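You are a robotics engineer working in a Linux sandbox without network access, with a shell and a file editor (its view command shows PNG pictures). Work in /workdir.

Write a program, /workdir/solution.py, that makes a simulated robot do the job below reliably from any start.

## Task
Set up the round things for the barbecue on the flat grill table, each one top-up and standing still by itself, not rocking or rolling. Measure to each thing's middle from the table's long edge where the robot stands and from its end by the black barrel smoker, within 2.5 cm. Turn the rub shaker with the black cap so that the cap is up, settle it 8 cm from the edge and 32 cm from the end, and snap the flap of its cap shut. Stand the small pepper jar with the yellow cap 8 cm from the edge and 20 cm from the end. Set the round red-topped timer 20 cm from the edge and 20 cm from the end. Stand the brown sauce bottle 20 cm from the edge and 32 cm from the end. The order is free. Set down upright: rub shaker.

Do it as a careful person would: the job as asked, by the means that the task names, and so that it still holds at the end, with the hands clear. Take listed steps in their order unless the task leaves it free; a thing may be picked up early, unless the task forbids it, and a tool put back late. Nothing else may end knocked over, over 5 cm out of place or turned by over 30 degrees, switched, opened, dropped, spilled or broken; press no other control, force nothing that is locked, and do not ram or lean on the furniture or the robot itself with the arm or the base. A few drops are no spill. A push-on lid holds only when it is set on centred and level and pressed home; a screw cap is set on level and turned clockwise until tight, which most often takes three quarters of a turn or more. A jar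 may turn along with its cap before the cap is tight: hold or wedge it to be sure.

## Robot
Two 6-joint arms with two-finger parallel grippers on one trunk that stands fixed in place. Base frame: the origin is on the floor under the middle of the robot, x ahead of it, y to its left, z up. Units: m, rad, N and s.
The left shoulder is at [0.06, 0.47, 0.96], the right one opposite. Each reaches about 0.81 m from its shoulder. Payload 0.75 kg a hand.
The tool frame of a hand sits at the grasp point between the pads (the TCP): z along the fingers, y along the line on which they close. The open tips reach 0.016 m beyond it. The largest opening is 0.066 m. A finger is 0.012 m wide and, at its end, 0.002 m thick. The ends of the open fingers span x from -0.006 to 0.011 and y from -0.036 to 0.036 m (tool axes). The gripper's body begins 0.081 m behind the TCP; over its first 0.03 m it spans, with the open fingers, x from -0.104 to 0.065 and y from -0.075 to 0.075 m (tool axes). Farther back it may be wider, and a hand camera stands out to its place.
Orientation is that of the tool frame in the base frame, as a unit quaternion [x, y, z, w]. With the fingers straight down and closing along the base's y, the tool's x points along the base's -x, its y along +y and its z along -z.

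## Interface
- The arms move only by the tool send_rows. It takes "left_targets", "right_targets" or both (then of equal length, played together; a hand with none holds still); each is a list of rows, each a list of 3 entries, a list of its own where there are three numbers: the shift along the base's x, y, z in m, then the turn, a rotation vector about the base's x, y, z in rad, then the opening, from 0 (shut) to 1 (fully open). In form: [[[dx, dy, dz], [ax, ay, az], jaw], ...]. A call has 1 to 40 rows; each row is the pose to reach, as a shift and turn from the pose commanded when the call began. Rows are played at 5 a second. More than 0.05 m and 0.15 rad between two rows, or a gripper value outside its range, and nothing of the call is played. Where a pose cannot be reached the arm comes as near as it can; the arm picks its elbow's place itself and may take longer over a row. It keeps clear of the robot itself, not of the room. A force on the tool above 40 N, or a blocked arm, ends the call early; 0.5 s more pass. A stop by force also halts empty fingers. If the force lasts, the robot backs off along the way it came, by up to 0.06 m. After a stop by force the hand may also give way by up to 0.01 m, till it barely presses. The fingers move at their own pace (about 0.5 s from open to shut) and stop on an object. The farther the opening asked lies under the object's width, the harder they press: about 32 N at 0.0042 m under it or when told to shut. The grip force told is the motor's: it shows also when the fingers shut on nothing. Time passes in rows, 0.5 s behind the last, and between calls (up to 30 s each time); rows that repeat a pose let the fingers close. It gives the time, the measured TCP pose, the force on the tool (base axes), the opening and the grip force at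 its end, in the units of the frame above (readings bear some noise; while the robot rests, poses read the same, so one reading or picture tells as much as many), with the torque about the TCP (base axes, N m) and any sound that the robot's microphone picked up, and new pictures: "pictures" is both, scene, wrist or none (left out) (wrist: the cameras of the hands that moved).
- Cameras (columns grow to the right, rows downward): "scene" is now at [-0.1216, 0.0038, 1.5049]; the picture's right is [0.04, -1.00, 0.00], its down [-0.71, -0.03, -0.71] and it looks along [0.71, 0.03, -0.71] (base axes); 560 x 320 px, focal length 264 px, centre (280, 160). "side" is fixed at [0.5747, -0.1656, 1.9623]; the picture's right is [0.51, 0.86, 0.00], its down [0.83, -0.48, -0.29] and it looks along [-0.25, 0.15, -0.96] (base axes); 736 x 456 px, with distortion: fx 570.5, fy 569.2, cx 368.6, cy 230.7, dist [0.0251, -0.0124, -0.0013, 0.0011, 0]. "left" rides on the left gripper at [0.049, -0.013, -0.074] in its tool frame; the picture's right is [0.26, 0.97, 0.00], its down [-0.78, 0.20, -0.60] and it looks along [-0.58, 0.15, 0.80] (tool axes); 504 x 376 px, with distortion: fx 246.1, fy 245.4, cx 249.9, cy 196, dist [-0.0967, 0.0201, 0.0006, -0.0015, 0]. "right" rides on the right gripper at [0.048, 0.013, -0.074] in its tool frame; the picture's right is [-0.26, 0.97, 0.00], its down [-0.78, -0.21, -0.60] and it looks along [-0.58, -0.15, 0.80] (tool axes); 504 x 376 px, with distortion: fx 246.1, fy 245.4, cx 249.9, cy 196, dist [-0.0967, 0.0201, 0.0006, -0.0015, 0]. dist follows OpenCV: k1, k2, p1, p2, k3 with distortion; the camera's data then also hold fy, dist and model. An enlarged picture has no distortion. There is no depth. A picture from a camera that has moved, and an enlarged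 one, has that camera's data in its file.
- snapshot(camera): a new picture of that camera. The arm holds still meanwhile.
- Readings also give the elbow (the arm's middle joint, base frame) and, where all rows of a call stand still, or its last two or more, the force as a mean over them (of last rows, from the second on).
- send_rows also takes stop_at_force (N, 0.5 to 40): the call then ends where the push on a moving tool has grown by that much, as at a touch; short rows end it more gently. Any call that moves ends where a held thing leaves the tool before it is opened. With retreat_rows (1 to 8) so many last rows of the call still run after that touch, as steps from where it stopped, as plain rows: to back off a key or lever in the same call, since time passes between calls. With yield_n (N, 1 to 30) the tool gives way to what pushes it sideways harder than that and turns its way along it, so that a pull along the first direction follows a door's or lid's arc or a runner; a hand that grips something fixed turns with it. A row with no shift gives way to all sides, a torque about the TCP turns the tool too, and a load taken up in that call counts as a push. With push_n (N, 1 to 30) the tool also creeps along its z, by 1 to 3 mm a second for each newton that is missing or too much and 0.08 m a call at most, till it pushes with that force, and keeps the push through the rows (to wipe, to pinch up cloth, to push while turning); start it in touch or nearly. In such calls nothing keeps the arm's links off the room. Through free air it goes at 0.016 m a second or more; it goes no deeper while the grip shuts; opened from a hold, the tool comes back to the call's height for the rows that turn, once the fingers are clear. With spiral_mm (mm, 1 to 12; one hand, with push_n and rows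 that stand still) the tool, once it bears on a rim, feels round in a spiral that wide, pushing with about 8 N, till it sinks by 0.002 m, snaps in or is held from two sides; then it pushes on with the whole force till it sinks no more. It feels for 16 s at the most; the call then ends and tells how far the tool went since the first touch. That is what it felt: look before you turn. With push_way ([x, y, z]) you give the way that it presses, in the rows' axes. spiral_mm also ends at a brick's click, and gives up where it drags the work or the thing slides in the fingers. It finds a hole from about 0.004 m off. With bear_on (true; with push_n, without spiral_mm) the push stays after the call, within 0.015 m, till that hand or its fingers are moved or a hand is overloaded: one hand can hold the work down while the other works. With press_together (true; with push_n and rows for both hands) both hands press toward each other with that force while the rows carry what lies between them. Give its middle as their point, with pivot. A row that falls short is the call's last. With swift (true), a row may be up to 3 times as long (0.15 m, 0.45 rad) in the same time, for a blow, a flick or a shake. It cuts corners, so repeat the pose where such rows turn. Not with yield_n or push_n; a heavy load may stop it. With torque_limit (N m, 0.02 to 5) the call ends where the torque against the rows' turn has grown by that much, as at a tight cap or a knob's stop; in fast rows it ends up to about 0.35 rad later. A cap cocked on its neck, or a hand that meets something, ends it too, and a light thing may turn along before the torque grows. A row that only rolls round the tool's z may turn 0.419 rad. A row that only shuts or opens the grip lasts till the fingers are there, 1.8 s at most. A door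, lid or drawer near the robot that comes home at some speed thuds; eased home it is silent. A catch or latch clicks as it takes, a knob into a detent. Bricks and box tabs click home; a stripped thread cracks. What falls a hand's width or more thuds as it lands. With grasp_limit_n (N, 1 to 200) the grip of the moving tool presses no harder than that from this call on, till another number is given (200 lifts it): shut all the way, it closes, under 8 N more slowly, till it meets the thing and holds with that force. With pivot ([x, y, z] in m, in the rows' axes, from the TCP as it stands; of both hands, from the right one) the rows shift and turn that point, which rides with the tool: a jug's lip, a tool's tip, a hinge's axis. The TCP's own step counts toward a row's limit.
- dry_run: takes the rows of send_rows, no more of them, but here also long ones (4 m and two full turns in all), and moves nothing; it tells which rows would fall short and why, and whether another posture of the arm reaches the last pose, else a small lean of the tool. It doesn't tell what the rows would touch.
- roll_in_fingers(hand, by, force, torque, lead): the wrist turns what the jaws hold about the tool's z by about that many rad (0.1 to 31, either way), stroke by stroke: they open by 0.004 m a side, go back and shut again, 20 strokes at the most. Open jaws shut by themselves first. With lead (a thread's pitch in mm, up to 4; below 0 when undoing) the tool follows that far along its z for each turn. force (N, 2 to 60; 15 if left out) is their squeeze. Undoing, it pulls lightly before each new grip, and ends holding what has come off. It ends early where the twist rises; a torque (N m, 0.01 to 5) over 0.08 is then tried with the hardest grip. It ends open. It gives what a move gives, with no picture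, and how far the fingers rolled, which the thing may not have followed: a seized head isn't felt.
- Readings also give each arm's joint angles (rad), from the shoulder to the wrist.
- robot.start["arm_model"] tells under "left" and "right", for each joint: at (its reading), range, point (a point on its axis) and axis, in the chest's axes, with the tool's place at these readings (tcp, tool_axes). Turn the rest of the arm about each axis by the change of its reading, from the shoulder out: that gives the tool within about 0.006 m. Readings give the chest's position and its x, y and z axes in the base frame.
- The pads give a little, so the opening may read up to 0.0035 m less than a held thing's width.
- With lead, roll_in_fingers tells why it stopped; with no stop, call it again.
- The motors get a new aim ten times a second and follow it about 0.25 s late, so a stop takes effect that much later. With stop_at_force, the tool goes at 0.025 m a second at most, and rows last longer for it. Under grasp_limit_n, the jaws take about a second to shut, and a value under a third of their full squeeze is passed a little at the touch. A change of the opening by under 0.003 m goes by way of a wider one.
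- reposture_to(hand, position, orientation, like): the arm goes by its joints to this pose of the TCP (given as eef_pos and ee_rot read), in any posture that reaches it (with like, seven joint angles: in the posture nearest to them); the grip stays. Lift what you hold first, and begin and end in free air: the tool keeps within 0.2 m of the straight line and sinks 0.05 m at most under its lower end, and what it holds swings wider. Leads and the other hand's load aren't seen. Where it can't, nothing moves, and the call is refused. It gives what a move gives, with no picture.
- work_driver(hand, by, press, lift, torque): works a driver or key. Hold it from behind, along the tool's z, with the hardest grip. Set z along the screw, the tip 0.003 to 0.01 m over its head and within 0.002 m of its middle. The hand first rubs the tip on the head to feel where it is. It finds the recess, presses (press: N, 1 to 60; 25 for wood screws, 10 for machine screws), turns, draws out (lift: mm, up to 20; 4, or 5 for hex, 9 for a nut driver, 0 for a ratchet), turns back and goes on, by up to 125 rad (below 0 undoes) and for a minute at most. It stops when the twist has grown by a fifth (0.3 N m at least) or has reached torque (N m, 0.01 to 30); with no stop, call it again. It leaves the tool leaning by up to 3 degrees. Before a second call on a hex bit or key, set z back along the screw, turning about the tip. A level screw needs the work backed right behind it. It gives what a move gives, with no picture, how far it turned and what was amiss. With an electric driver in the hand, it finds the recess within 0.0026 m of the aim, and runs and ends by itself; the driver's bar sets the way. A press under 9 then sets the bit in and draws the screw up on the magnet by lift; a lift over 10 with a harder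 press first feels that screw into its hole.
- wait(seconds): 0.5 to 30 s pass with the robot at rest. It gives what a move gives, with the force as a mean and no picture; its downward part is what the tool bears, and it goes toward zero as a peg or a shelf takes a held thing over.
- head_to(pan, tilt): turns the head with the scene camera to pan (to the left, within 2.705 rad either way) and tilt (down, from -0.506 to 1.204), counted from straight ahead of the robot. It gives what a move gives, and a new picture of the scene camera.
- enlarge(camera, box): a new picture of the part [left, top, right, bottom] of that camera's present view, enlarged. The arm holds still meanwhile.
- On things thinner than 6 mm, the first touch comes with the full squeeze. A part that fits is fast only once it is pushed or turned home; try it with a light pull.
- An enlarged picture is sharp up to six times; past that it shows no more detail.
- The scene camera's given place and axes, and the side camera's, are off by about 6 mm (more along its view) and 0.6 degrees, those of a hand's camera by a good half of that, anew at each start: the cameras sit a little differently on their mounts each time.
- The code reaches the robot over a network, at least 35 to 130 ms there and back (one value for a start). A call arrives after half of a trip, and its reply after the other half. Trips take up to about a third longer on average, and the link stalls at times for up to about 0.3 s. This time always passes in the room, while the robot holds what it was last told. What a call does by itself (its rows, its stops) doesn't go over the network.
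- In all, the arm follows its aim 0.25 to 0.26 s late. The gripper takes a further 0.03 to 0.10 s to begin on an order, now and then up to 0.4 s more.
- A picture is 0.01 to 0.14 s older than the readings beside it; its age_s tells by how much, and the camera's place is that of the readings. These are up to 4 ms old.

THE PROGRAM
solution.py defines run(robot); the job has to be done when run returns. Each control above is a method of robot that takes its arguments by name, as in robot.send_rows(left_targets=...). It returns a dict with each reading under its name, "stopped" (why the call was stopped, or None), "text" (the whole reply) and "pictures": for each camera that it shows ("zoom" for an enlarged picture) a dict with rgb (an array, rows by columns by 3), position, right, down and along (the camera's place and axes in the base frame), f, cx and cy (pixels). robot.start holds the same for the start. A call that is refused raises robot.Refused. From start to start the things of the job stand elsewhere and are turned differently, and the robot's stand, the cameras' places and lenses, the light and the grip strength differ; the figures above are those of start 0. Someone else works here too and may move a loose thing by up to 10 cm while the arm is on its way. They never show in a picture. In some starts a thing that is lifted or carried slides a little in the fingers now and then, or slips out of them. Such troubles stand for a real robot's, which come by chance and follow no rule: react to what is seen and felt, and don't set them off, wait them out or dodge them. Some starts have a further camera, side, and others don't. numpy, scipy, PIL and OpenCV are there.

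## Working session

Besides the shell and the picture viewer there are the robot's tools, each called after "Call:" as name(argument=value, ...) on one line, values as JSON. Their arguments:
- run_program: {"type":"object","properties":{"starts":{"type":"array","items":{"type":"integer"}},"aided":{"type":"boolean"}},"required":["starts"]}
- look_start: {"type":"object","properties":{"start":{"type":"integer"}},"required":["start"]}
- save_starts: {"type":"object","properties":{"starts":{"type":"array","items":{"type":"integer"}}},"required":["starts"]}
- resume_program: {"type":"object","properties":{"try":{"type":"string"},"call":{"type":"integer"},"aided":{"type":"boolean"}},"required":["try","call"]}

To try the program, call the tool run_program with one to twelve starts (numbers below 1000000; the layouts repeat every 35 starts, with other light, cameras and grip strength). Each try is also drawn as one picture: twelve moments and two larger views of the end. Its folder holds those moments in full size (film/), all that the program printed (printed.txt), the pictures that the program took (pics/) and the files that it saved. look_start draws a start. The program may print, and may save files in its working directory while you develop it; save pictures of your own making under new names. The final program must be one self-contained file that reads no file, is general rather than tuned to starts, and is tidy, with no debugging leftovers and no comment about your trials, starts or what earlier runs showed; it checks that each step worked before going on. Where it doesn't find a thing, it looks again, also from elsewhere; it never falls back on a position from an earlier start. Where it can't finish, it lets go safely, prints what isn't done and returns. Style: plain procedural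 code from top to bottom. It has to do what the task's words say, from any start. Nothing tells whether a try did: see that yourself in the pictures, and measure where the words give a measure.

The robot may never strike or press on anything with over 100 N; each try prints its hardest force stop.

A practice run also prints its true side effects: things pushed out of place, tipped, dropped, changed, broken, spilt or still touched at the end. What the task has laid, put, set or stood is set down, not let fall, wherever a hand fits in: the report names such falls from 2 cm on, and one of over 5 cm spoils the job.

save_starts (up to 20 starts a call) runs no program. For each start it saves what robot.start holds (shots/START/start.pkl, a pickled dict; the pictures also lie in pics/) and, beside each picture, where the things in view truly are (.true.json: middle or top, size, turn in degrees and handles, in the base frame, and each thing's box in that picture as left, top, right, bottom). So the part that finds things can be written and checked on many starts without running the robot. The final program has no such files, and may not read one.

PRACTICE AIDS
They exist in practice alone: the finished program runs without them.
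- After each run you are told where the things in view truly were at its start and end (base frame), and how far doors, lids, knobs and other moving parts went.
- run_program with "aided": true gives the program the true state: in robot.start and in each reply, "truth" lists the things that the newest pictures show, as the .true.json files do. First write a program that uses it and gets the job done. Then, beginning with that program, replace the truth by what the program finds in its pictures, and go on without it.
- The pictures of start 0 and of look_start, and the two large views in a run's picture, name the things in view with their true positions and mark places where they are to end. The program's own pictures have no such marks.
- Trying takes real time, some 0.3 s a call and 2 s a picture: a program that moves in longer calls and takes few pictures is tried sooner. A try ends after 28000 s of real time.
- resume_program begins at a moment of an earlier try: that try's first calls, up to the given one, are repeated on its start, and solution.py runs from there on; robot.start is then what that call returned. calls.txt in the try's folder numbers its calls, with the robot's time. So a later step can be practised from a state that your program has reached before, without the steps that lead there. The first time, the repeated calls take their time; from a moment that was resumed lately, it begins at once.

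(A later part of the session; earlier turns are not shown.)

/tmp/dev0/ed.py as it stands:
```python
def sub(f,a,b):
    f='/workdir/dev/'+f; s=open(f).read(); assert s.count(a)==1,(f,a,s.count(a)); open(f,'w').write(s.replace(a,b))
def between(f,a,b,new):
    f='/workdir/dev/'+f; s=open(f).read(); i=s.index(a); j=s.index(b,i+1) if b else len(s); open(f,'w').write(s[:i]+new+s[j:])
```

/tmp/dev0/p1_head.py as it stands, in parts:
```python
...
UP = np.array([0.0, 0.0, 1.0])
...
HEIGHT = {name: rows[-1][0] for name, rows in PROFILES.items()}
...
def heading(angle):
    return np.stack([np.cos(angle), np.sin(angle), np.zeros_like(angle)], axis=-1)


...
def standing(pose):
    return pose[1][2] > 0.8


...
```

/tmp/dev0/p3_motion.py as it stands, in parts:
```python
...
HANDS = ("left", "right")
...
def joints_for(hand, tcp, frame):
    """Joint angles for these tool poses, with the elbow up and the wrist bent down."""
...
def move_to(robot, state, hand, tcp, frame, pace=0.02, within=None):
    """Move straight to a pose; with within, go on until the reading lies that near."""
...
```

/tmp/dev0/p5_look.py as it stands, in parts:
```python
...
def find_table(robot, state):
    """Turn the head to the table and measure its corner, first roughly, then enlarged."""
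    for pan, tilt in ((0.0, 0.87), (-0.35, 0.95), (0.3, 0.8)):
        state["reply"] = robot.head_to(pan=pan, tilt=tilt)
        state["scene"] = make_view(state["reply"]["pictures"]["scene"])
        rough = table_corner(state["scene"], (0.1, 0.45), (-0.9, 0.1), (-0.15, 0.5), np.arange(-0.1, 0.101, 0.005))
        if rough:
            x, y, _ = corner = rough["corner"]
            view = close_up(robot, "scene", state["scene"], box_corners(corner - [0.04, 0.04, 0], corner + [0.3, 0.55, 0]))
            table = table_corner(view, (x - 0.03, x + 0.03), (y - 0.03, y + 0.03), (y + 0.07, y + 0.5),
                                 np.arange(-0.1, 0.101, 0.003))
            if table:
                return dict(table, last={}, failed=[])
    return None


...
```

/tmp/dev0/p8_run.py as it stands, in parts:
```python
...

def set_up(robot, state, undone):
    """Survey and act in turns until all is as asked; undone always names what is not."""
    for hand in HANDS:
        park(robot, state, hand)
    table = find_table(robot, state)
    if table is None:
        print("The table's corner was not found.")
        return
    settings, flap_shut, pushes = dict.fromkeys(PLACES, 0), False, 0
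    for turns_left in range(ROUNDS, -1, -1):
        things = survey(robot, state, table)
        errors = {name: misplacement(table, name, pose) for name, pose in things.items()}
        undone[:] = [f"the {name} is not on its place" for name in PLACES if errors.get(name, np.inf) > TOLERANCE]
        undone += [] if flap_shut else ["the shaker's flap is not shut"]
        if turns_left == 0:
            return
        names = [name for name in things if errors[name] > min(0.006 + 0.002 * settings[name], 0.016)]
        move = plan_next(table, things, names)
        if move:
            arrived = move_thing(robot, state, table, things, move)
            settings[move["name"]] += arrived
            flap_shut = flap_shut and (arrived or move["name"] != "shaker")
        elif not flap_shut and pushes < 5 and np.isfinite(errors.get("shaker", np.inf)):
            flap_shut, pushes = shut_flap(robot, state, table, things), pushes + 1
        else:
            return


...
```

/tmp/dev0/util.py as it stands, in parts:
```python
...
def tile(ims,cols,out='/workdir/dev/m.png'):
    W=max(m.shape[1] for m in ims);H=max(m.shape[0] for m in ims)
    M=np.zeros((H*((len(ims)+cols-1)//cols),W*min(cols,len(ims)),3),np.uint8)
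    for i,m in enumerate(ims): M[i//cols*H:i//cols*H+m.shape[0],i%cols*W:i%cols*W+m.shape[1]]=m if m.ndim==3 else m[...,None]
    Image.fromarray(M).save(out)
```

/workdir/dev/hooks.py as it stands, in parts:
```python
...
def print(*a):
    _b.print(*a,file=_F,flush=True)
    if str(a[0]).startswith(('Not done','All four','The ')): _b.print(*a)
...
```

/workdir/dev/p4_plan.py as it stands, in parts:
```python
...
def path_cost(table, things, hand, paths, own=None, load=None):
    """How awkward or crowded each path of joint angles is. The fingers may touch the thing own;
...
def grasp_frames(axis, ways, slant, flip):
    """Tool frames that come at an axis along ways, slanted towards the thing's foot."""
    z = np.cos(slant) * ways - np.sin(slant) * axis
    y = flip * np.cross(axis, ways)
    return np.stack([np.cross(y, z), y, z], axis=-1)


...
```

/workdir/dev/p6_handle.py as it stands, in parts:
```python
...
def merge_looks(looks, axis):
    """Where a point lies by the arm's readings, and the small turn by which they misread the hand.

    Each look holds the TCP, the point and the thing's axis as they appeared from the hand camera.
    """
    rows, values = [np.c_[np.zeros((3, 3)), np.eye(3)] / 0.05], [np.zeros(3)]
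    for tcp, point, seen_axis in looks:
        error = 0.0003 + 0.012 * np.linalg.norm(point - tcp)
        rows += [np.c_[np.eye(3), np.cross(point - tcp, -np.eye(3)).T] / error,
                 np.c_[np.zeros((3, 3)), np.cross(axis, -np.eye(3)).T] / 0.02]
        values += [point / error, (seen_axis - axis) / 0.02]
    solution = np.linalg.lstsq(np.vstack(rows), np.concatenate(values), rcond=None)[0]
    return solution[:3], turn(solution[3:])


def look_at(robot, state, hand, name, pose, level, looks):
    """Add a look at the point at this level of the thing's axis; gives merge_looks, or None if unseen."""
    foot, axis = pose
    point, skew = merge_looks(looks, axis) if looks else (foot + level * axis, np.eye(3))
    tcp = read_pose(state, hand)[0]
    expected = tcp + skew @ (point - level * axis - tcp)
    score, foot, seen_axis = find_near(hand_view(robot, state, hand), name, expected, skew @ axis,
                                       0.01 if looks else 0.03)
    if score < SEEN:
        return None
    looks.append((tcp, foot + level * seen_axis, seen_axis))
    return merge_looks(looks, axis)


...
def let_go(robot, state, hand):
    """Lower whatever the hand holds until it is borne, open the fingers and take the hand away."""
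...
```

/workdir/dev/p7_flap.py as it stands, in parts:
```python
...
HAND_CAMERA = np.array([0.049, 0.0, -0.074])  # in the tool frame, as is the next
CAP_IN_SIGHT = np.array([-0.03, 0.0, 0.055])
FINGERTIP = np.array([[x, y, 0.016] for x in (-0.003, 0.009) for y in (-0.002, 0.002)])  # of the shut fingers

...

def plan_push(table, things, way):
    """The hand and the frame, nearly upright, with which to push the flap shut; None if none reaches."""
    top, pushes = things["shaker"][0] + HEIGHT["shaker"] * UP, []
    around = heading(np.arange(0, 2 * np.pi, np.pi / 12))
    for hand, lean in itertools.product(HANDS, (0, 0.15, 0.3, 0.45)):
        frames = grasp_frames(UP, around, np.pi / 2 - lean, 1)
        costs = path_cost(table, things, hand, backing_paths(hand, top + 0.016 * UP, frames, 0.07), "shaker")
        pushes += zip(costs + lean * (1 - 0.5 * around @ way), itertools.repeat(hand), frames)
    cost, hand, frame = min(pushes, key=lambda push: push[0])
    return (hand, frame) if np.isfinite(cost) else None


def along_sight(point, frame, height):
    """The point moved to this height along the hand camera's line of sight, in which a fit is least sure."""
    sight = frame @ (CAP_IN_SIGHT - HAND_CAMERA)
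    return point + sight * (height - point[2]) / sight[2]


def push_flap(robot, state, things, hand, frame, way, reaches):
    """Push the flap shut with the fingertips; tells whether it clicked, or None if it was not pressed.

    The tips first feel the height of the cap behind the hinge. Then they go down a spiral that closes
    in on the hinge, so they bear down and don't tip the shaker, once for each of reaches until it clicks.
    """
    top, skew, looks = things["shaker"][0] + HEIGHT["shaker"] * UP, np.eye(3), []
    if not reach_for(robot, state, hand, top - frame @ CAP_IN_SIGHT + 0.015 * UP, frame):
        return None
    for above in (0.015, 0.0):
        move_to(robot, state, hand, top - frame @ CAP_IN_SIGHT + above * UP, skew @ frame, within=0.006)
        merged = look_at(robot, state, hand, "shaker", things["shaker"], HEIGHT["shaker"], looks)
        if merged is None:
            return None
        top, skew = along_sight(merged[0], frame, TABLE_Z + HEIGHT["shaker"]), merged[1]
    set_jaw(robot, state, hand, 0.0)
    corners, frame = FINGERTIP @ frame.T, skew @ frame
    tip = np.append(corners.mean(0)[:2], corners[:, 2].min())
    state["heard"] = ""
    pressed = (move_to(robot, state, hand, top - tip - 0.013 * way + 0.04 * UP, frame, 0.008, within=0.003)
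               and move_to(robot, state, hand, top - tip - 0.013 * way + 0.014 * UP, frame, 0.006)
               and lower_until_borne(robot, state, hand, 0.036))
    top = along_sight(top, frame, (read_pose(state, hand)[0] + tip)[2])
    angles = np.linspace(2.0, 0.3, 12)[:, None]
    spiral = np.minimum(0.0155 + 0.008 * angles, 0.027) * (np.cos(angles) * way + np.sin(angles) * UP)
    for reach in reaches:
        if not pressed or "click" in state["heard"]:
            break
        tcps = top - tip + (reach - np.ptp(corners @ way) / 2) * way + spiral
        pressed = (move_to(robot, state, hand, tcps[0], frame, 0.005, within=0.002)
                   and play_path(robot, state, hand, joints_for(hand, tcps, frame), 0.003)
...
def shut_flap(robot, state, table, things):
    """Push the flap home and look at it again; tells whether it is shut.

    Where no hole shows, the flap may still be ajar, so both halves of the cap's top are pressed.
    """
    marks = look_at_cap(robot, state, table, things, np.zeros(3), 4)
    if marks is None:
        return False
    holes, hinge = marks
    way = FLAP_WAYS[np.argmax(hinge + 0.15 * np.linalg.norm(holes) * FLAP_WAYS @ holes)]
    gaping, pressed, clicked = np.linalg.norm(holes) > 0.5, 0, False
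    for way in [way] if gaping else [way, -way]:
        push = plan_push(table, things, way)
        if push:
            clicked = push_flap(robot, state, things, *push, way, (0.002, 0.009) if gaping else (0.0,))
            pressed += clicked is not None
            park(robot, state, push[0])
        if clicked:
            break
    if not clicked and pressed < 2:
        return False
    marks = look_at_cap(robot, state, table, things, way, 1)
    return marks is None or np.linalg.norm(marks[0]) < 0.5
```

```bash
cd /workdir; (OMP_NUM_THREADS=1 OPENBLAS_NUM_THREADS=1 timeout 1500 python3 dev/t27.py 'runs/01[69]_*' 2 1 > /tmp/t27.txt 2>&1 &) ; sleep 3; cd dev; python3 - <<'E'
from ed import *
sub('p6_handle.py','''    Each look holds the TCP, the point and the thing's axis as they appeared from the hand camera.
    """''','''    Each look holds the TCP, the point and the thing's axis as they appeared from the hand camera,
    and the error to expect in that axis.
    """''')
sub('p6_handle.py','for tcp, point, seen_axis in looks:','for tcp, point, seen_axis, doubt in looks:')
sub('p6_handle.py','''-np.eye(3)).T] / 0.02]
        values += [point / error, (seen_axis - axis) / 0.02]''','''-np.eye(3)).T] / doubt]
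        values += [point / error, (seen_axis - axis) / doubt]''')
sub('p6_handle.py','''    looks.append((tcp, foot + level * seen_axis, seen_axis))
''','''    doubt = 0.05 if name == "shaker" and standing(pose) else 0.02  # its pale label blends with the table
    looks.append((tcp, foot + level * seen_axis, seen_axis, doubt))
''')
between('p7_flap.py','def plan_push(','def along_sight(','''def plan_push(table, things, way):
    """The hand and the frame, nearly upright and unlike those tried before, with which to push the flap shut."""
    top, pushes = things["shaker"][0] + HEIGHT["shaker"] * UP, []
    around = heading(np.arange(0, 2 * np.pi, np.pi / 12))
    for hand, lean in itertools.product(HANDS, (0, 0.15, 0.3, 0.45)):
        frames = grasp_frames(UP, around, np.pi / 2 - lean, 1)
        tcps = [top - back * frames @ CAP_IN_SIGHT for back in CAP_LOOKS]
        tcps += [np.tile(top + above * UP, (len(frames), 1)) for above in (0.056, 0.036, 0.016)]
        costs = path_cost(table, things, hand, joints_for(hand, np.stack(tcps, axis=1), frames[:, None]), "shaker")
        costs += sum(frames[:, :, 1] @ tried[:, 1] > 0.8 for tried in table["pushes"])
        pushes += zip(costs + lean * (1 - 0.5 * around @ way), itertools.repeat(hand), frames)
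    cost, hand, frame = min(pushes, key=lambda push: push[0])
    return (hand, frame) if np.isfinite(cost) else None


''')
sub('p7_flap.py','''FINGERTIP =''','''CAP_LOOKS = (1.8, 1.0)  # multiples of CAP_IN_SIGHT from which the cap is seen before a push
FINGERTIP =''')
between('p7_flap.py','def along_sight(','def push_flap(','''def at_height(point, frame, height):
    """The seen point brought to a known height. Half of its error is put down to the camera's line of sight."""
    sight = frame @ (CAP_IN_SIGHT - HAND_CAMERA)
    return point + (height - point[2]) * (sight / sight[2] + UP) / 2


''')
sub('p7_flap.py','''top - frame @ CAP_IN_SIGHT + 0.015 * UP, frame):
        return None
    for above in (0.015, 0.0):
        move_to(robot, state, hand, top - frame @ CAP_IN_SIGHT + above * UP, skew @ frame, within=0.006)''','''top - CAP_LOOKS[0] * frame @ CAP_IN_SIGHT, frame):
        return None
    for back in CAP_LOOKS:
        move_to(robot, state, hand, top - back * frame @ CAP_IN_SIGHT, skew @ frame, within=0.006)''')
sub('p7_flap.py','top, skew = along_sight(merged[0]','top, skew = at_height(merged[0]')
sub('p7_flap.py','top = along_sight(top,','top = at_height(top,')
sub('p7_flap.py','''        if push:
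            clicked''','''        if push:
            table["pushes"].append(push[1])
            clicked''')
sub('p5_look.py','last={}, failed=[])','last={}, failed=[], pushes=[])')
sub('p8_run.py','''    try:
        set_up(robot, state, undone)
    except robot.Refused as refusal:
        print("The robot refused a call:", refusal)
        for hand in HANDS:
            with contextlib.suppress(robot.Refused):
                let_go(robot, state, hand)
''','''    for _ in range(2):
        try:
            set_up(robot, state, undone)
            break
        except (robot.Refused, ValueError, IndexError) as trouble:
            print("The work was interrupted:", trouble)
            for hand in HANDS:
                with contextlib.suppress(robot.Refused):
                    let_go(robot, state, hand)
''')
E
cat ed.py build.sh sum.sh lg.sh; ./build.sh; sed -n 170,180p ../runs/019_start19/calls.txt | cut -c1-120
```

```text
def sub(f,a,b):
    f='/workdir/dev/'+f; s=open(f).read(); assert s.count(a)==1,(f,a,s.count(a)); open(f,'w').write(s.replace(a,b))
def between(f,a,b,new):
    f='/workdir/dev/'+f; s=open(f).read(); i=s.index(a); j=s.index(b,i+1) if b else len(s); open(f,'w').write(s[:i]+new+s[j:])
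#!/bin/bash
cd /workdir; cat dev/p[0-9]_*.py > solution.py
[ "$1" = final ] || cat dev/hooks.py >> solution.py
python3 dev/check.py; wc -l solution.py
#!/bin/bash
# brief log: plans, outcomes, stops, sounds
for r in "$@"; do echo "== $r"; grep -E 'PLAN|SLID|TAKE None|CARRY False|SHIFTED|stopped|blocked|left the|reach|thud|FLAP False|PUSH (None|False)|borne False|Not done|Error|cpu' /workdir/runs/$r/log.txt | sed -E -e 's/ err .*deg//' -e 's/\(the readings.*//' -e 's/stopped in (row [0-9]+).*passed its limit at/STOP \1/' -e 's/np.float64//' -e 's/array//g' -e 's/ +/ /g' | cut -c1-${W:-130}; done
#!/bin/bash
# lg.sh run from to : log lines between two call numbers
awk -v a=$2 -v b=$3 '{ if ($1 ~ /^[0-9]+$/) c=$1+0; if (c>=a && c<=b) print }' /workdir/runs/$1/log.txt | sed -E -e 's/\(the readings.*//' -e 's/stopped in (row [0-9]+).*passed its limit at/STOP \1/' -e 's/np\.//g' -e 's/array//g' -e 's/barbecue //' -e 's/, None\)//' -e 's/ +/ /g' -e 's/\[ /[/g' | cut -c1-${W:-150}
1490 solution.py
170 293.3 s send_rows
171 294.9 s send_rows
172 296.4 s send_rows
173 297.2 s send_rows
174 299.4 s send_rows
175 301.6 s send_rows
176 307.4 s send_rows
177 307.4 s enlarge
178 315.1 s send_rows
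179 315.1 s snapshot
180 321.8 s send_rows
```

Call:
resume_program(try="019_start19", call=176, aided=true)

```text
start 19: the program ran to its end; ended at 444 s after 76 calls; force stops 0; side effects: none; picture: runs/020_start19/film.png
truly, at the start (base frame, m): barbecue rub shaker middle [0.416, 0.294, 0.834], turned -89.0 degrees; grill table front top [0.38, 0.585, 0.8], turned -90.0 degrees; shaker flap middle [0.334, 0.293, 0.84], turned to 62.0 degrees (shut 0.0, open 130.0); spice jar middle [0.528, 0.067, 0.85], turned -3.0 degrees; kitchen timer middle [0.623, 0.121, 0.817], turned -21.0 degrees; barbecue sauce bottle middle [0.608, 0.216, 0.893], turned -148.0 degrees; sauce flip lid middle [0.608, 0.216, 0.991], turned to -0.0 degrees (shut 0.0, open 150.0); black sifter cap middle [0.357, 0.296, 0.834], turned -89.0 degrees; lid middle [0.528, 0.067, 0.894], turned -3.0 degrees; dinner plate middle [0.41, 0.26, 0.812], turned -90.0 degrees
truly, at the end (base frame, m): barbecue rub shaker middle [0.327, 0.035, 0.865], turned 78.0 degrees; grill table front top [0.38, 0.585, 0.8], turned -90.0 degrees; shaker flap middle [0.333, 0.046, 0.936], turned to -0.0 degrees (shut 0.0, open 130.0); spice jar middle [0.33, -0.084, 0.85], turned -3.0 degrees; kitchen timer middle [0.447, -0.077, 0.817], turned -104.0 degrees; barbecue sauce bottle middle [0.444, 0.035, 0.893], turned -148.0 degrees; dinner plate middle [0.41, 0.26, 0.812], turned -90.0 degrees
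truly, parts that move: shaker flap turns from 0 (shut) to 130 (open) degrees: 62 at the start, 0 to 62 on the way, -0 at the end; sauce flip lid turns from 0 (shut) to 150 (open) degrees: -0 at the start, -0 to -0 on the way, -0 at the end; dial turns from 0 (shut) to 355 (open) degrees: 0 at the start, 0 to 2.7 on the way, 1 at the end
All four things stand on their places, flap shut.
```

```bash
cd /workdir; grep -E "near|merged|borne|SOUND|PUSH|FLAP|CAP|TRUTH" runs/020_start19/log.txt | cut -c1-130| head -40; cat /tmp/t27.txt
```

```text
6    near bottle 0.51 vs expected [-2.4 -0.7  4.3] axis [ 0.047 -0.02   0.999]
   merged [0.4565 0.0333 0.9588] [ 1.1  2.3 -0. ]
9    near bottle 0.44 vs expected [-0.5 -0.6 -0.3] axis [ 0.041 -0.024  0.999]
   merged [0.4557 0.0328 0.9582] [ 1.3  2.3 -0.3]
12    near bottle 0.40 vs expected [-0.7 -1.  -0.7] axis [ 0.05  -0.016  0.999]
   merged [0.455  0.0322 0.9577] [ 1.4  2.5 -0.7]
      TRUTH barbecue sauce bottle ((0.449, 0.034, 0.9), 2, None)
      TRUTH barbecue sauce bottle ((0.456, 0.035, 0.916), 0, None)
      TRUTH barbecue sauce bottle ((0.457, 0.034, 0.919), 1, None)
      TRUTH barbecue sauce bottle ((0.444, 0.033, 0.918), 3, None)
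      TRUTH barbecue sauce bottle ((0.448, 0.03, 0.916), 3, None)
      TRUTH barbecue sauce bottle ((0.444, 0.034, 0.916), 3, None)
      TRUTH barbecue sauce bottle ((0.444, 0.031, 0.911), 3, None)
      TRUTH barbecue sauce bottle ((0.445, 0.03, 0.907), 3, None)
      TRUTH barbecue sauce bottle ((0.44, 0.033, 0.904), 3, None)
      TRUTH barbecue sauce bottle ((0.445, 0.029, 0.9), 3, None)
      TRUTH barbecue sauce bottle ((0.445, 0.031, 0.897), 3, None)
      TRUTH barbecue sauce bottle ((0.443, 0.03, 0.894), 3, None)
      TRUTH barbecue sauce bottle ((0.444, 0.03, 0.894), 3, None)
   borne True
      TRUTH barbecue sauce bottle ((0.444, 0.035, 0.893), 0, None)
41    near shaker 0.59 vs expected [-1.1 -6.3  4.3] axis [0.015 0.035 0.999]
   CAP az -106 el 41 holes 3.11 dir 65 hinge 145 0.15
46    near shaker 0.51 vs expected [-8.5 -9.2 -1.6] axis [0.024 0.038 0.999]
   merged [0.3205 0.0305 0.9351] [-1.1  0.7  0. ]
48    near shaker 0.51 vs expected [ 0.2 -1.1 -0.5] axis [0.023 0.034 0.999]
   merged [0.3214 0.0309 0.9349] [-1.4  1.  -0.1]
      TRUTH barbecue rub shaker ((0.327, 0.035, 0.866), 1, None)
      TRUTH barbecue rub shaker ((0.326, 0.035, 0.866), 0, None)
      TRUTH barbecue rub shaker ((0.327, 0.035, 0.866), 0, None)
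      TRUTH barbecue rub shaker ((0.327, 0.035, 0.865), 0, None)
   borne True
      TRUTH barbecue rub shaker ((0.327, 0.036, 0.865), 0, None)
      TRUTH shaker flap ((0.333, 0.046, 0.941), None, 21.5)
      TRUTH barbecue rub shaker ((0.327, 0.036, 0.866), 0, None)
      TRUTH shaker flap ((0.333, 0.046, 0.94), None, 18.4)
      SOUND ['heard: click']
      TRUTH barbecue rub shaker ((0.327, 0.036, 0.865), 0, None)
      TRUTH shaker flap ((0.333, 0.046, 0.936), None, 0.0)
      TRUTH barbecue rub shaker ((0.327, 0.035, 0.865), 0, None)
016_start1 timer [0.49 0.01] tr 0.6 | jr 3.1 | bl 0.7 | sl 3.0  20s
016_start1 timer [0.51 0.  ] tr 0.6 | jr 3.1 | bl 0.7 | sl 3.0  24s
016_start12 jar [0.63 0.05] tl 0.9 | jl 1.3 | bl 0.9 | sl 3.4  20s
016_start12 jar [0.58 0.2 ] tl 0.9 | jl 0.5 | bl 0.9 | sl 3.4  25s
016_start3 jar [0.61 0.09] tl 0.5 | bl 0.4 | jl 1.8 | sl 3.8  8s
016_start3 jar [0.59 0.01] tl 0.5 | jr 5.0 | sl 3.5 | bl 0.4  17s
016_start4 bottle [0.61 0.08] jr 0.4 | tr 5.6 | bl 0.3 | sl 3.2  20s
016_start4 timer [ 0.51 -0.02] jr 0.4 | tr 1.9 | sl 2.9 | bl 0.8  17s
016_start6 timer [ 0.58 -0.06] jr 0.4 | tr 4.6 | sl 3.5 | bl 1.0  19s
016_start6 bottle [0.67 0.01] jr 0.4 | tr 5.4 | sl 3.5 | bl 4.3  17s
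016_start7 timer [ 0.49 -0.04] jr 0.7 | tr 1.1 | bl 0.3 | sl 3.1  13s
016_start7 bottle [ 0.64 -0.  ] tr 0.5 | jr 0.6 | sl 2.9 | br 2.2  31s
019_start1 timer [0.56 0.02] tr 1.5 | jr 3.0 | bl 0.7 | sl 3.0  21s
019_start1 jar [0.62 0.02] tr 4.8 | bl 1.0 | jl 3.2 | sl 3.0  20s
019_start14 timer [0.59 0.11] tl 0.6 | jl 1.4 | bl 0.4 | sl 3.0  21s
019_start14 jar [0.61 0.14] tl 0.4 | jl 0.4 | bl 0.4 | sl 3.0  13s
019_start15 bottle [0.62 0.12] tr 0.5 | jr 0.5 | bl 0.3 | sl 3.3  13s
019_start15 jar [ 0.51 -0.01] tr 0.7 | jr 0.6 | bl 0.6 | sl 3.3  18s
019_start16 timer [ 0.53 -0.22] tr 0.5 | sr 3.2 | jr 0.6 | br 0.7  33s
019_start16 timer [ 0.63 -0.1 ] tr 1.9 | sr 3.2 | jr 0.6 | br 0.7  36s
019_start17 bottle [0.65 0.07] jr 0.4 | tr 5.6 | sl 3.4 | bl 0.8  20s
019_start17 jar [ 0.5  -0.05] jr 0.5 | tr 5.6 | bl 2.3 | sl 3.6  21s
019_start18 timer [0.58 0.02] tr 4.0 | jr 2.5 | bl 1.1 | sl 3.7  24s
019_start18 jar [ 0.61 -0.09] tr 6.7 | jr 0.7 | bl 1.1 | sl 3.7  25s
019_start19 jar [0.51 0.02] tl* 17.4 | tr 0.3 | jl 0.6 | bl 0.4 | sl 3.0  110s
019_start19 timer [0.6  0.09] jl 1.7 | tl 9.0 | bl 0.4 | sl 3.0  24s
019_start8 jar [0.51 0.09] tl 3.2 | jl 0.3 | sl 2.9 | bl 1.6  32s
019_start8 jar [0.65 0.1 ] tl 2.9 | jl 0.8 | sl 2.9 | bl 1.6  28s
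```

Call:
run_program(starts=[20,21,22,23,24,11,10], aided=true)

```text
start 20: the program ran to its end; ended at 483 s after 240 calls; force stops 3, the hardest at 40 N; side effects: none; picture: runs/021_start20/film.png
truly, at the start (base frame, m): barbecue rub shaker middle [0.366, 0.044, 0.834], turned -89.0 degrees; grill table front top [0.33, 0.335, 0.8], turned -90.0 degrees; shaker flap middle [0.284, 0.043, 0.84], turned to 62.0 degrees (shut 0.0, open 130.0); spice jar middle [0.59, -0.23, 0.85], turned -90.0 degrees; kitchen timer middle [0.548, -0.138, 0.817], turned -70.0 degrees; barbecue sauce bottle middle [0.65, -0.066, 0.893], turned -102.0 degrees; lid middle [0.59, -0.23, 0.894], turned -90.0 degrees
truly, at the end (base frame, m): barbecue rub shaker middle [0.281, -0.209, 0.865], turned 87.0 degrees; grill table front top [0.33, 0.335, 0.8], turned -90.0 degrees; shaker flap middle [0.285, -0.198, 0.936], turned to -0.0 degrees (shut 0.0, open 130.0); spice jar middle [0.279, -0.331, 0.85], turned -86.0 degrees; kitchen timer middle [0.398, -0.33, 0.817], turned 43.0 degrees; barbecue sauce bottle middle [0.399, -0.205, 0.893], turned -82.0 degrees; lid middle [0.279, -0.331, 0.894], turned -86.0 degrees; sauce flip lid middle [0.398, -0.205, 0.991], turned to -0.0 degrees (shut 0.0, open 150.0); black sifter cap middle [0.281, -0.209, 0.925], turned 87.0 degrees; dial middle [0.398, -0.33, 0.848], turned to 0.0 degrees (shut 0.0, open 355.0); tongs middle [0.518, -0.386, 0.815], turned -90.0 degrees
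truly, parts that move: shaker flap turns from 0 (shut) to 130 (open) degrees: 62 at the start, 0 to 62 on the way, -0 at the end; dial turns from 0 (shut) to 355 (open) degrees: 0 at the start, 0 to 0 on the way, 0 at the end; sauce flip lid turns from 0 (shut) to 150 (open) degrees: -0 at the start, -0 to -0 on the way, -0 at the end
All four things stand on their places, flap shut.

start 21: the program ran to its end; ended at 577 s after 305 calls; force stops 3, the hardest at 40 N; side effects: none; picture: runs/021_start21/film.png
truly, at the start (base frame, m): barbecue rub shaker middle [0.366, 0.144, 0.834], turned -89.0 degrees; grill table front top [0.33, 0.435, 0.8], turned -90.0 degrees; shaker flap middle [0.284, 0.143, 0.84], turned to 62.0 degrees (shut 0.0, open 130.0); spice jar middle [0.469, -0.079, 0.85], turned -17.0 degrees; kitchen timer middle [0.575, -0.036, 0.817], turned 157.0 degrees; barbecue sauce bottle middle [0.653, 0.056, 0.893], turned 14.0 degrees; tongs middle [0.518, -0.286, 0.815], turned -90.0 degrees
truly, at the end (base frame, m): barbecue rub shaker middle [0.281, -0.112, 0.865], turned 32.0 degrees; grill table front top [0.33, 0.435, 0.8], turned -90.0 degrees; shaker flap middle [0.292, -0.109, 0.936], turned to -0.0 degrees (shut 0.0, open 130.0); spice jar middle [0.283, -0.232, 0.85], turned -13.0 degrees; kitchen timer middle [0.399, -0.227, 0.817], turned -165.0 degrees; barbecue sauce bottle middle [0.397, -0.113, 0.893], turned -27.0 degrees; lid middle [0.283, -0.232, 0.894], turned -13.0 degrees; sauce flip lid middle [0.397, -0.114, 0.991], turned to -0.0 degrees (shut 0.0, open 150.0); dial middle [0.399, -0.227, 0.848], turned to 0.0 degrees (shut 0.0, open 355.0); black sifter cap middle [0.281,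 -0.112, 0.925], turned 32.0 degrees; tongs middle [0.518, -0.286, 0.815], turned -90.0 degrees
truly, parts that move: shaker flap turns from 0 (shut) to 130 (open) degrees: 62 at the start, -0 to 62 on the way, -0 at the end; dial turns from 0 (shut) to 355 (open) degrees: 0 at the start, 0 to 0 on the way, 0 at the end; sauce flip lid turns from 0 (shut) to 150 (open) degrees: -0 at the start, -0 to -0 on the way, -0 at the end
All four things stand on their places, flap shut.

start 22: the program ran to its end; ended at 479 s after 247 calls; force stops 2, the hardest at 40 N; side effects: none; picture: runs/021_start22/film.png
truly, at the start (base frame, m): barbecue rub shaker middle [0.416, 0.294, 0.834], turned -89.0 degrees; grill table front top [0.38, 0.585, 0.8], turned -90.0 degrees; shaker flap middle [0.334, 0.293, 0.84], turned to 62.0 degrees (shut 0.0, open 130.0); spice jar middle [0.516, 0.057, 0.85], turned 60.0 degrees; kitchen timer middle [0.613, 0.189, 0.817], turned -103.0 degrees; barbecue sauce bottle middle [0.756, 0.194, 0.893], turned -148.0 degrees; black sifter cap middle [0.357, 0.296, 0.834], turned -89.0 degrees; lid middle [0.516, 0.057, 0.894], turned 60.0 degrees; dinner plate middle [0.41, 0.26, 0.812], turned -90.0 degrees
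truly, at the end (base frame, m): barbecue rub shaker middle [0.326, 0.038, 0.865], turned 85.0 degrees; grill table front top [0.38, 0.585, 0.8], turned -90.0 degrees; shaker flap middle [0.331, 0.05, 0.936], turned to -0.0 degrees (shut 0.0, open 130.0); spice jar middle [0.328, -0.086, 0.85], turned 61.0 degrees; kitchen timer middle [0.449, -0.081, 0.817], turned -123.0 degrees; barbecue sauce bottle middle [0.444, 0.037, 0.893], turned -156.0 degrees; dinner plate middle [0.41, 0.26, 0.812], turned -90.0 degrees
truly, parts that move: shaker flap turns from 0 (shut) to 130 (open) degrees: 62 at the start, -0 to 62 on the way, -0 at the end; dial turns from 0 (shut) to 355 (open) degrees: 0 at the start, 0 to 0 on the way, 0 at the end; sauce flip lid turns from 0 (shut) to 150 (open) degrees: -0 at the start, -0 to -0 on the way, -0 at the end
All four things stand on their places, flap shut.

start 23: the program ran to its end; ended at 520 s after 261 calls; force stops 2, the hardest at 40 N; side effects: none; picture: runs/021_start23/film.png
truly, at the start (base frame, m): barbecue rub shaker middle [0.366, 0.144, 0.834], turned -89.0 degrees; grill table front top [0.33, 0.435, 0.8], turned -90.0 degrees; shaker flap middle [0.284, 0.143, 0.84], turned to 62.0 degrees (shut 0.0, open 130.0); spice jar middle [0.472, -0.107, 0.85], turned 79.0 degrees; kitchen timer middle [0.556, -0.035, 0.817], turned -49.0 degrees; barbecue sauce bottle middle [0.645, 0.074, 0.893], turned 24.0 degrees
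truly, at the end (base frame, m): barbecue rub shaker middle [0.282, -0.112, 0.865], turned 47.0 degrees; grill table front top [0.33, 0.435, 0.8], turned -90.0 degrees; shaker flap middle [0.292, -0.106, 0.936], turned to -0.0 degrees (shut 0.0, open 130.0); spice jar middle [0.281, -0.239, 0.85], turned 109.0 degrees; kitchen timer middle [0.403, -0.238, 0.817], turned -29.0 degrees; barbecue sauce bottle middle [0.393, -0.113, 0.893], turned -11.0 degrees; lid middle [0.281, -0.239, 0.894], turned 109.0 degrees; dial middle [0.403, -0.238, 0.848], turned to 0.7 degrees (shut 0.0, open 355.0); sauce flip lid middle [0.393, -0.114, 0.991], turned to -0.0 degrees (shut 0.0, open 150.0); black sifter cap middle [0.282, -0.112, 0.925], turned 47.0 degrees
truly, parts that move: shaker flap turns from 0 (shut) to 130 (open) degrees: 62 at the start, 0 to 62 on the way, -0 at the end; dial turns from 0 (shut) to 355 (open) degrees: 0 at the start, 0 to 0.7 on the way, 0.7 at the end; sauce flip lid turns from 0 (shut) to 150 (open) degrees: -0 at the start, -0 to -0 on the way, -0 at the end
All four things stand on their places, flap shut.

start 24: the program ran to its end; ended at 404 s after 213 calls; force stops 0; side effects: none; picture: runs/021_start24/film.png
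truly, at the start (base frame, m): barbecue rub shaker middle [0.366, 0.144, 0.834], turned -89.0 degrees; grill table front top [0.33, 0.435, 0.8], turned -90.0 degrees; shaker flap middle [0.284, 0.143, 0.84], turned to 62.0 degrees (shut 0.0, open 130.0); spice jar middle [0.546, -0.085, 0.85], turned 88.0 degrees; kitchen timer middle [0.477, -0.091, 0.817], turned 179.0 degrees; barbecue sauce bottle middle [0.573, 0.008, 0.893], turned -133.0 degrees; sauce flip lid middle [0.573, 0.008, 0.991], turned to -0.0 degrees (shut 0.0, open 150.0); dial middle [0.477, -0.091, 0.848], turned to 0.0 degrees (shut 0.0, open 355.0); lid middle [0.546, -0.085, 0.894], turned 88.0 degrees
truly, at the end (base frame, m): barbecue rub shaker middle [0.277, -0.108, 0.865], turned 49.0 degrees; grill table front top [0.33, 0.435, 0.8], turned -90.0 degrees; shaker flap middle [0.288, -0.101, 0.936], turned to -0.0 degrees (shut 0.0, open 130.0); spice jar middle [0.284, -0.232, 0.85], turned 60.0 degrees; kitchen timer middle [0.396, -0.232, 0.817], turned 178.0 degrees; barbecue sauce bottle middle [0.398, -0.115, 0.893], turned -154.0 degrees; lid middle [0.284, -0.232, 0.894], turned 60.0 degrees; sauce flip lid middle [0.398, -0.114, 0.991], turned to -0.0 degrees (shut 0.0, open 150.0); dial middle [0.396, -0.232, 0.848], turned to 0.0 degrees (shut 0.0, open 355.0); black sifter cap middle [0.277, -0.108, 0.925], turned 49.0 degrees
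truly, parts that move: shaker flap turns from 0 (shut) to 130 (open) degrees: 62 at the start, 0 to 62 on the way, -0 at the end; sauce flip lid turns from 0 (shut) to 150 (open) degrees: -0 at the start, -0 to -0 on the way, -0 at the end; dial turns from 0 (shut) to 355 (open) degrees: 0 at the start, 0 to 0 on the way, 0 at the end
All four things stand on their places, flap shut.

start 11: the program ran to its end; ended at 557 s after 312 calls; force stops 0; side effects: none; picture: runs/021_start11/film.png
truly, at the start (base frame, m): barbecue rub shaker middle [0.366, 0.344, 0.834], turned -89.0 degrees; grill table front top [0.33, 0.635, 0.8], turned -90.0 degrees; shaker flap middle [0.284, 0.343, 0.84], turned to 62.0 degrees (shut 0.0, open 130.0); spice jar middle [0.542, 0.097, 0.85], turned 14.0 degrees; kitchen timer middle [0.561, 0.185, 0.817], turned 147.0 degrees; barbecue sauce bottle middle [0.732, 0.274, 0.893], turned 13.0 degrees; black sifter cap middle [0.307, 0.346, 0.834], turned -89.0 degrees; dinner plate middle [0.36, 0.31, 0.812], turned -90.0 degrees; smoker lid middle [0.599, -0.511, 0.872], turned to -0.0 degrees (shut 0.0, open 102.0)
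truly, at the end (base frame, m): barbecue rub shaker middle [0.279, 0.089, 0.865], turned 10.0 degrees; grill table front top [0.33, 0.635, 0.8], turned -90.0 degrees; shaker flap middle [0.291, 0.088, 0.936], turned to -0.0 degrees (shut 0.0, open 130.0); spice jar middle [0.282, -0.028, 0.85], turned 49.0 degrees; kitchen timer middle [0.401, -0.026, 0.817], turned 176.0 degrees; barbecue sauce bottle middle [0.412, 0.097, 0.893], turned -44.0 degrees; dinner plate middle [0.36, 0.31, 0.812], turned -90.0 degrees; smoker lid middle [0.599, -0.511, 0.872], turned to -0.0 degrees (shut 0.0, open 102.0); sauce flip lid middle [0.411, 0.097, 0.991], turned to -0.0 degrees (shut 0.0, open 150.0); black sifter cap middle [0.279, 0.089, 0.925], turned 10.0 degrees
truly, parts that move: shaker flap turns from 0 (shut) to 130 (open) degrees: 62 at the start, 0 to 62 on the way, -0 at the end; smoker lid turns from 0 (shut) to 102 (open) degrees: -0 at the start, -0 to -0 on the way, -0 at the end; dial turns from 0 (shut) to 355 (open) degrees: 0 at the start, 0 to 0.8 on the way, 0 at the end; sauce flip lid turns from 0 (shut) to 150 (open) degrees: -0 at the start, -0 to -0 on the way, -0 at the end
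All four things stand on their places, flap shut.

start 10: the program ran to its end; ended at 486 s after 257 calls; force stops 0; side effects: none; picture: runs/021_start10/film.png
truly, at the start (base frame, m): barbecue rub shaker middle [0.366, 0.144, 0.834], turned -89.0 degrees; grill table front top [0.33, 0.435, 0.8], turned -90.0 degrees; shaker flap middle [0.284, 0.143, 0.84], turned to 62.0 degrees (shut 0.0, open 130.0); spice jar middle [0.582, -0.121, 0.85], turned 93.0 degrees; kitchen timer middle [0.461, -0.083, 0.817], turned 145.0 degrees; barbecue sauce bottle middle [0.551, 0.068, 0.893], turned -168.0 degrees
truly, at the end (base frame, m): barbecue rub shaker middle [0.281, -0.107, 0.865], turned 87.0 degrees; grill table front top [0.33, 0.435, 0.8], turned -90.0 degrees; shaker flap middle [0.285, -0.095, 0.936], turned to -0.0 degrees (shut 0.0, open 130.0); spice jar middle [0.283, -0.224, 0.85], turned 94.0 degrees; kitchen timer middle [0.394, -0.232, 0.817], turned 155.0 degrees; barbecue sauce bottle middle [0.396, -0.112, 0.893], turned -170.0 degrees; lid middle [0.283, -0.224, 0.894], turned 94.0 degrees; dial middle [0.394, -0.232, 0.848], turned to 0.0 degrees (shut 0.0, open 355.0); sauce flip lid middle [0.396, -0.112, 0.991], turned to -0.0 degrees (shut 0.0, open 150.0); black sifter cap middle [0.281, -0.107, 0.925], turned 87.0 degrees
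truly, parts that move: shaker flap turns from 0 (shut) to 130 (open) degrees: 62 at the start, -0 to 62 on the way, -0 at the end; dial turns from 0 (shut) to 355 (open) degrees: 0 at the start, 0 to 0 on the way, 0 at the end; sauce flip lid turns from 0 (shut) to 150 (open) degrees: -0 at the start, -0 to -0 on the way, -0 at the end
All four things stand on their places, flap shut.
```

```bash
cd /workdir; dev/sum.sh 021_start{20,21,22,23,24,11,10}; for r in runs/021_*; do echo "== $r"; awk '/CAP az/{p=1} p' $r/log.txt | awk '/near shaker/{n=$0} /merged/{print "  ", substr(n,index(n,"near")+12), $0} /    mv /{l=$0} /borne/{print "     ", $0, substr(l,index(l,"mv"),32)} /SOUND|PUSH/{print substr($0,1,60)} /FLAP/{exit}' | head -12; done
```

```text
== 021_start20
PLAN timer/r c0.6 sl0.95 az-10>-30 [ 0.398 -0.3403 0.8 ]
TAKE None
PLAN jar/r c3.7 sl1.15 az-10>-10 [ 0.278 -0.3404 0.8 ]
PLAN timer/r c1.3 sl1.25 az70>180 [ 0.398 -0.3403 0.8 ]
PLAN bottle/r c0.8 sl0.35 az50>70 [ 0.3979 -0.2203 0.8 ]
102 mv r [ 0.6469 -0.0675 0.9619] F [1.0, 1.5, -0.5] w 0.0573 STOP row 3 40 N 
106 mv r [ 0.6474 -0.0693 0.9679] F [-5.5, -1.4, -0.8] w 0.0572 STOP row 4 40 N 
109 mv r [ 0.6439 -0.0728 0.9598] F [-20.1, -9.4, -0.6] w 0.0572 STOP row 4 40 N 
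PLAN shaker/l c3.9 sl0.25 az-3>-80 [ 0.2779 -0.2204 0.8 ]
PLAN shaker/r c0.5 sl0.70 az-20>-20 [ 0.2779 -0.2204 0.8 ]
PUSH False
cpu 87
== 021_start21
PLAN jar/r c0.4 sl0.85 az-10>-10 [ 0.2763 -0.2403 0.8 ]
SLID
PLAN timer/r c3.2 sl0.95 az40>80 [ 0.3963 -0.2399 0.8 ]
PLAN jar/r c0.4 sl1.00 az150>150 [ 0.2763 -0.2403 0.8 ]
PLAN shaker/l c2.8 sl0.40 az-28>-120 [ 0.2759 -0.1203 0.8 ]
PLAN bottle/l c1.0 sl0.20 az-50>-90 [ 0.3959 -0.1199 0.8 ]
167 mv l [0.6717 0.0783 0.9718] F [2.6, -1.3, -0.6] w 0.0561 STOP row 3 40 N 
170 mv l [0.6731 0.0773 0.9767] F [3.2, -3.2, -1.0] w 0.0561 STOP row 4 40 N 
172 mv l [0.662 0.0727 0.9664] F [-20.0, 12.8, 0.9] w 0.0561 STOP row 5 40 N 
PLAN shaker/r c0.5 sl0.70 az-20>-20 [ 0.2759 -0.1203 0.8 ]
PLAN bottle/r c0.4 sl0.65 az120>120 [ 0.3959 -0.1199 0.8 ]
cpu 79
== 021_start22
PLAN timer/l c1.6 sl0.95 az-20>-40 [ 0.4459 -0.0726 0.8 ]
PLAN jar/l c0.4 sl1.00 az-50>-50 [ 0.3259 -0.0738 0.8 ]
PLAN bottle/l c1.7 sl0.20 az-10>0 [0.4447 0.0474 0.8 ]
92 mv l [0.7609 0.2101 0.9617] F [-6.3, 3.1, 0.1] w 0.0557 STOP row 3 40 N 
96 mv l [0.7593 0.2092 0.9621] F [-15.5, 5.4, 1.0] w 0.0557 STOP row 5 40 N 
PLAN bottle/r c0.3 sl0.65 az40>40 [0.4447 0.0474 0.8 ]
PLAN shaker/l c3.0 sl0.40 az-1>-80 [0.3247 0.0462 0.8 ]
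PLAN shaker/r c0.5 sl0.70 az0>0 [0.3247 0.0462 0.8 ]
cpu 62
== 021_start23
PLAN jar/r c0.4 sl0.85 az100>130 [ 0.283 -0.2372 0.8 ]
PLAN timer/r c4.2 sl0.95 az40>170 [ 0.403 -0.2371 0.8 ]
TAKE None
PLAN timer/r c11.7 sl0.68 az60>90 [ 0.403 -0.2371 0.8 ]
PLAN timer/r c0.4 sl1.25 az-180>180 [ 0.403 -0.2371 0.8 ]
PLAN shaker/l c2.9 sl0.40 az-1>-120 [ 0.2829 -0.1172 0.8 ]
PLAN bottle/l c0.9 sl0.35 az-50>-90 [ 0.4029 -0.1171 0.8 ]
167 mv l [0.6379 0.0744 0.9586] F [-6.3, 2.8, -0.3] w 0.0568 STOP row 3 40 N 
173 mv l [0.6362 0.0725 0.9681] F [-2.6, 0.5, -1.3] w 0.0568 STOP row 3 40 N 
PLAN shaker/r c0.5 sl0.70 az-30>-30 [ 0.2829 -0.1172 0.8 ]
TAKE None
PLAN shaker/l c0.5 sl0.70 az-30>-30 [ 0.2829 -0.1172 0.8 ]
cpu 72
== 021_start24
PLAN timer/r c1.2 sl0.95 az-20>-20 [ 0.4073 -0.2359 0.8 ]
PLAN jar/r c0.5 sl0.85 az30>0 [ 0.2873 -0.2363 0.8 ]
PLAN jar/r c0.4 sl1.00 az140>140 [ 0.2873 -0.2363 0.8 ]
PLAN shaker/l c3.0 sl0.40 az-1>-120 [ 0.2869 -0.1163 0.8 ]
PLAN bottle/l c0.7 sl0.50 az-60>-80 [ 0.4069 -0.1159 0.8 ]
cpu 66
== 021_start11
PLAN timer/l c0.9 sl1.10 az-50>-20 [ 0.3866 -0.0365 0.8 ]
PLAN timer/r c0.4 sl1.10 az40>40 [ 0.3866 -0.0365 0.8 ]
PLAN jar/l c0.5 sl1.00 az-40>0 [ 0.2666 -0.0374 0.8 ]
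PLAN jar/r c0.4 sl0.85 az-0>0 [ 0.2666 -0.0374 0.8 ]
PLAN shaker/l c3.9 sl0.40 az-0>-160 [0.2658 0.0826 0.8 ]
PLAN bottle/l c0.5 sl0.65 az-20>-90 [0.3858 0.0834 0.8 ]
PLAN bottle/l c0.4 sl0.65 az-120>-120 [0.3858 0.0834 0.8 ]
PLAN shaker/l c0.6 sl0.70 az0>0 [0.2658 0.0826 0.8 ]
cpu 92
== 021_start10
PLAN timer/r c0.5 sl0.95 az-20>-20 [ 0.4001 -0.2288 0.8 ]
PLAN jar/r c0.6 sl0.85 az0>0 [ 0.2801 -0.2275 0.8 ]
PLAN timer/r c0.5 sl1.25 az180>-170 [ 0.4001 -0.2288 0.8 ]
SHIFTED {'timer': (([ 0.4216, -0.1823, 0.8 ]), ([-0.0005, -0. , 1. ]))}
TAKE None
PLAN timer/r c0.3 sl0.95 az130>130 [ 0.4001 -0.2288 0.8 ]
PLAN bottle/l c0.5 sl0.65 az-50>-50 [ 0.4014 -0.1088 0.8 ]
PLAN shaker/l c3.2 sl0.40 az-1>-80 [ 0.2814 -0.1075 0.8 ]
PLAN shaker/r c0.5 sl0.70 az-30>-30 [ 0.2814 -0.1075 0.8 ]
cpu 68
== runs/021_start10
   0.52 vs expected [-4.4  5.3  0.4] axis [-0.006 -0.04   0.999]    merged [ 0.2763 -0.1057  0.9367] [ 1.1 -0.1  0. ]
   0.51 vs expected [1.2 2.4 1.8] axis [-0.007 -0.04   0.999]    merged [ 0.2769 -0.1042  0.938 ] [ 1.1 -0.3  0.9]
         borne True mv r [ 0.2689 -0.1167  0.9511] e
      SOUND ['heard: click']
         borne True mv r [ 0.2768 -0.0857  0.9533] e
PUSH True
== runs/021_start11
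   0.54 vs expected [-2.7 12.7 -1.2] axis [0.083 0.014 0.996]    merged [0.2717 0.0939 0.936 ] [-0.4  2.4 -0. ]
   0.56 vs expected [-0.3 -1.9  2. ] axis [0.077 0.021 0.997]    merged [0.2746 0.0927 0.938 ] [-0.1  3.8  0.3]
         borne True mv l [0.2639 0.0879 0.9549] err 
      SOUND ['heard: click']
         borne True mv l [0.2921 0.0872 0.9561] err 
PUSH True
== runs/021_start20
   0.59 vs expected [ 4.7 16.3  1.3] axis [-0.019 -0.022  1.   ]    merged [ 0.2803 -0.2048  0.9369] [ 0.6 -0.5 -0. ]
   0.59 vs expected [-2.2 -0.6  9.2] axis [-0.026 -0.026  0.999]    merged [ 0.2775 -0.2041  0.9446] [-0.8 -0.4 -1.1]
         borne True mv r [ 0.2769 -0.2103  0.9514] e
         borne True mv r [ 0.2843 -0.1891  0.9541] e
PUSH False
   0.54 vs expected [ 7.1 14.5 -2.4] axis [-0.048  0.006  0.999]    merged [ 0.2793 -0.2034  0.9352] [-0.2 -1.3 -0. ]
   0.54 vs expected [-0.   1.5  0.9] axis [-0.023 -0.02   1.   ]    merged [ 0.2792 -0.2035  0.9358] [-0.1 -1.5  0.1]
      SOUND ['heard: click']
         borne True mv r [ 0.283  -0.1895  0.9537] e
PUSH True
== runs/021_start21
   0.58 vs expected [18.5 11.3  0. ] axis [-0.082  0.028  0.996]    merged [ 0.2849 -0.1053  0.9349] [-0.9 -2.3 -0. ]
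   0.55 vs expected [-0.2 -1.5  3.5] axis [-0.084  0.023  0.996]    merged [ 0.2817 -0.1051  0.9374] [-1.5 -3.  -0.5]
         borne True mv r [ 0.2741 -0.1052  0.9495] e
      SOUND ['heard: click']
         borne True mv r [ 0.2992 -0.0982  0.9512] e
PUSH True
== runs/021_start22
   0.55 vs expected [-3.9 -7.9 -2. ] axis [0.047 0.021 0.999]    merged [0.3232 0.0406 0.9347] [-0.6  1.3  0. ]
   0.56 vs expected [-1.4 -0.4  1.2] axis [0.047 0.023 0.999]    merged [0.3237 0.041  0.9357] [-0.8  1.8  0.1]
         borne True mv l [0.3229 0.0262 0.952 ] err 
      SOUND ['heard: click']
         borne True mv l [0.331  0.0535 0.9542] err 
PUSH True
== runs/021_start23
   0.61 vs expected [-17.7  10.2  -2.1] axis [ 0.063 -0.052  0.997]    merged [ 0.2729 -0.1127  0.9353] [1.5 1.8 0. ]
   0.61 vs expected [-0.1  2.   1.3] axis [ 0.057 -0.056  0.997]    merged [ 0.2752 -0.1131  0.9367] [ 1.8  2.9 -0. ]
         borne True mv r [ 0.2683 -0.12    0.9538] e
      SOUND ['heard: click']
         borne True mv r [ 0.29   -0.1074  0.9563] e
PUSH True
== runs/021_start24
   0.57 vs expected [ -1.6 -17.5   1.5] axis [0.012 0.061 0.998]    merged [ 0.2822 -0.124   0.9389] [-1.7  0.4 -0. ]
   0.56 vs expected [-1.   0.   1.4] axis [0.01  0.059 0.998]    merged [ 0.2815 -0.1212  0.9403] [-2.8  0.4 -0.7]
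         borne True mv r [ 0.2749 -0.1228  0.9521] e
         borne True mv r [ 0.2963 -0.1114  0.9551] e
      SOUND ['heard: click']
         borne True mv r [ 0.3015 -0.1061  0.954 ] e
PUSH True
```

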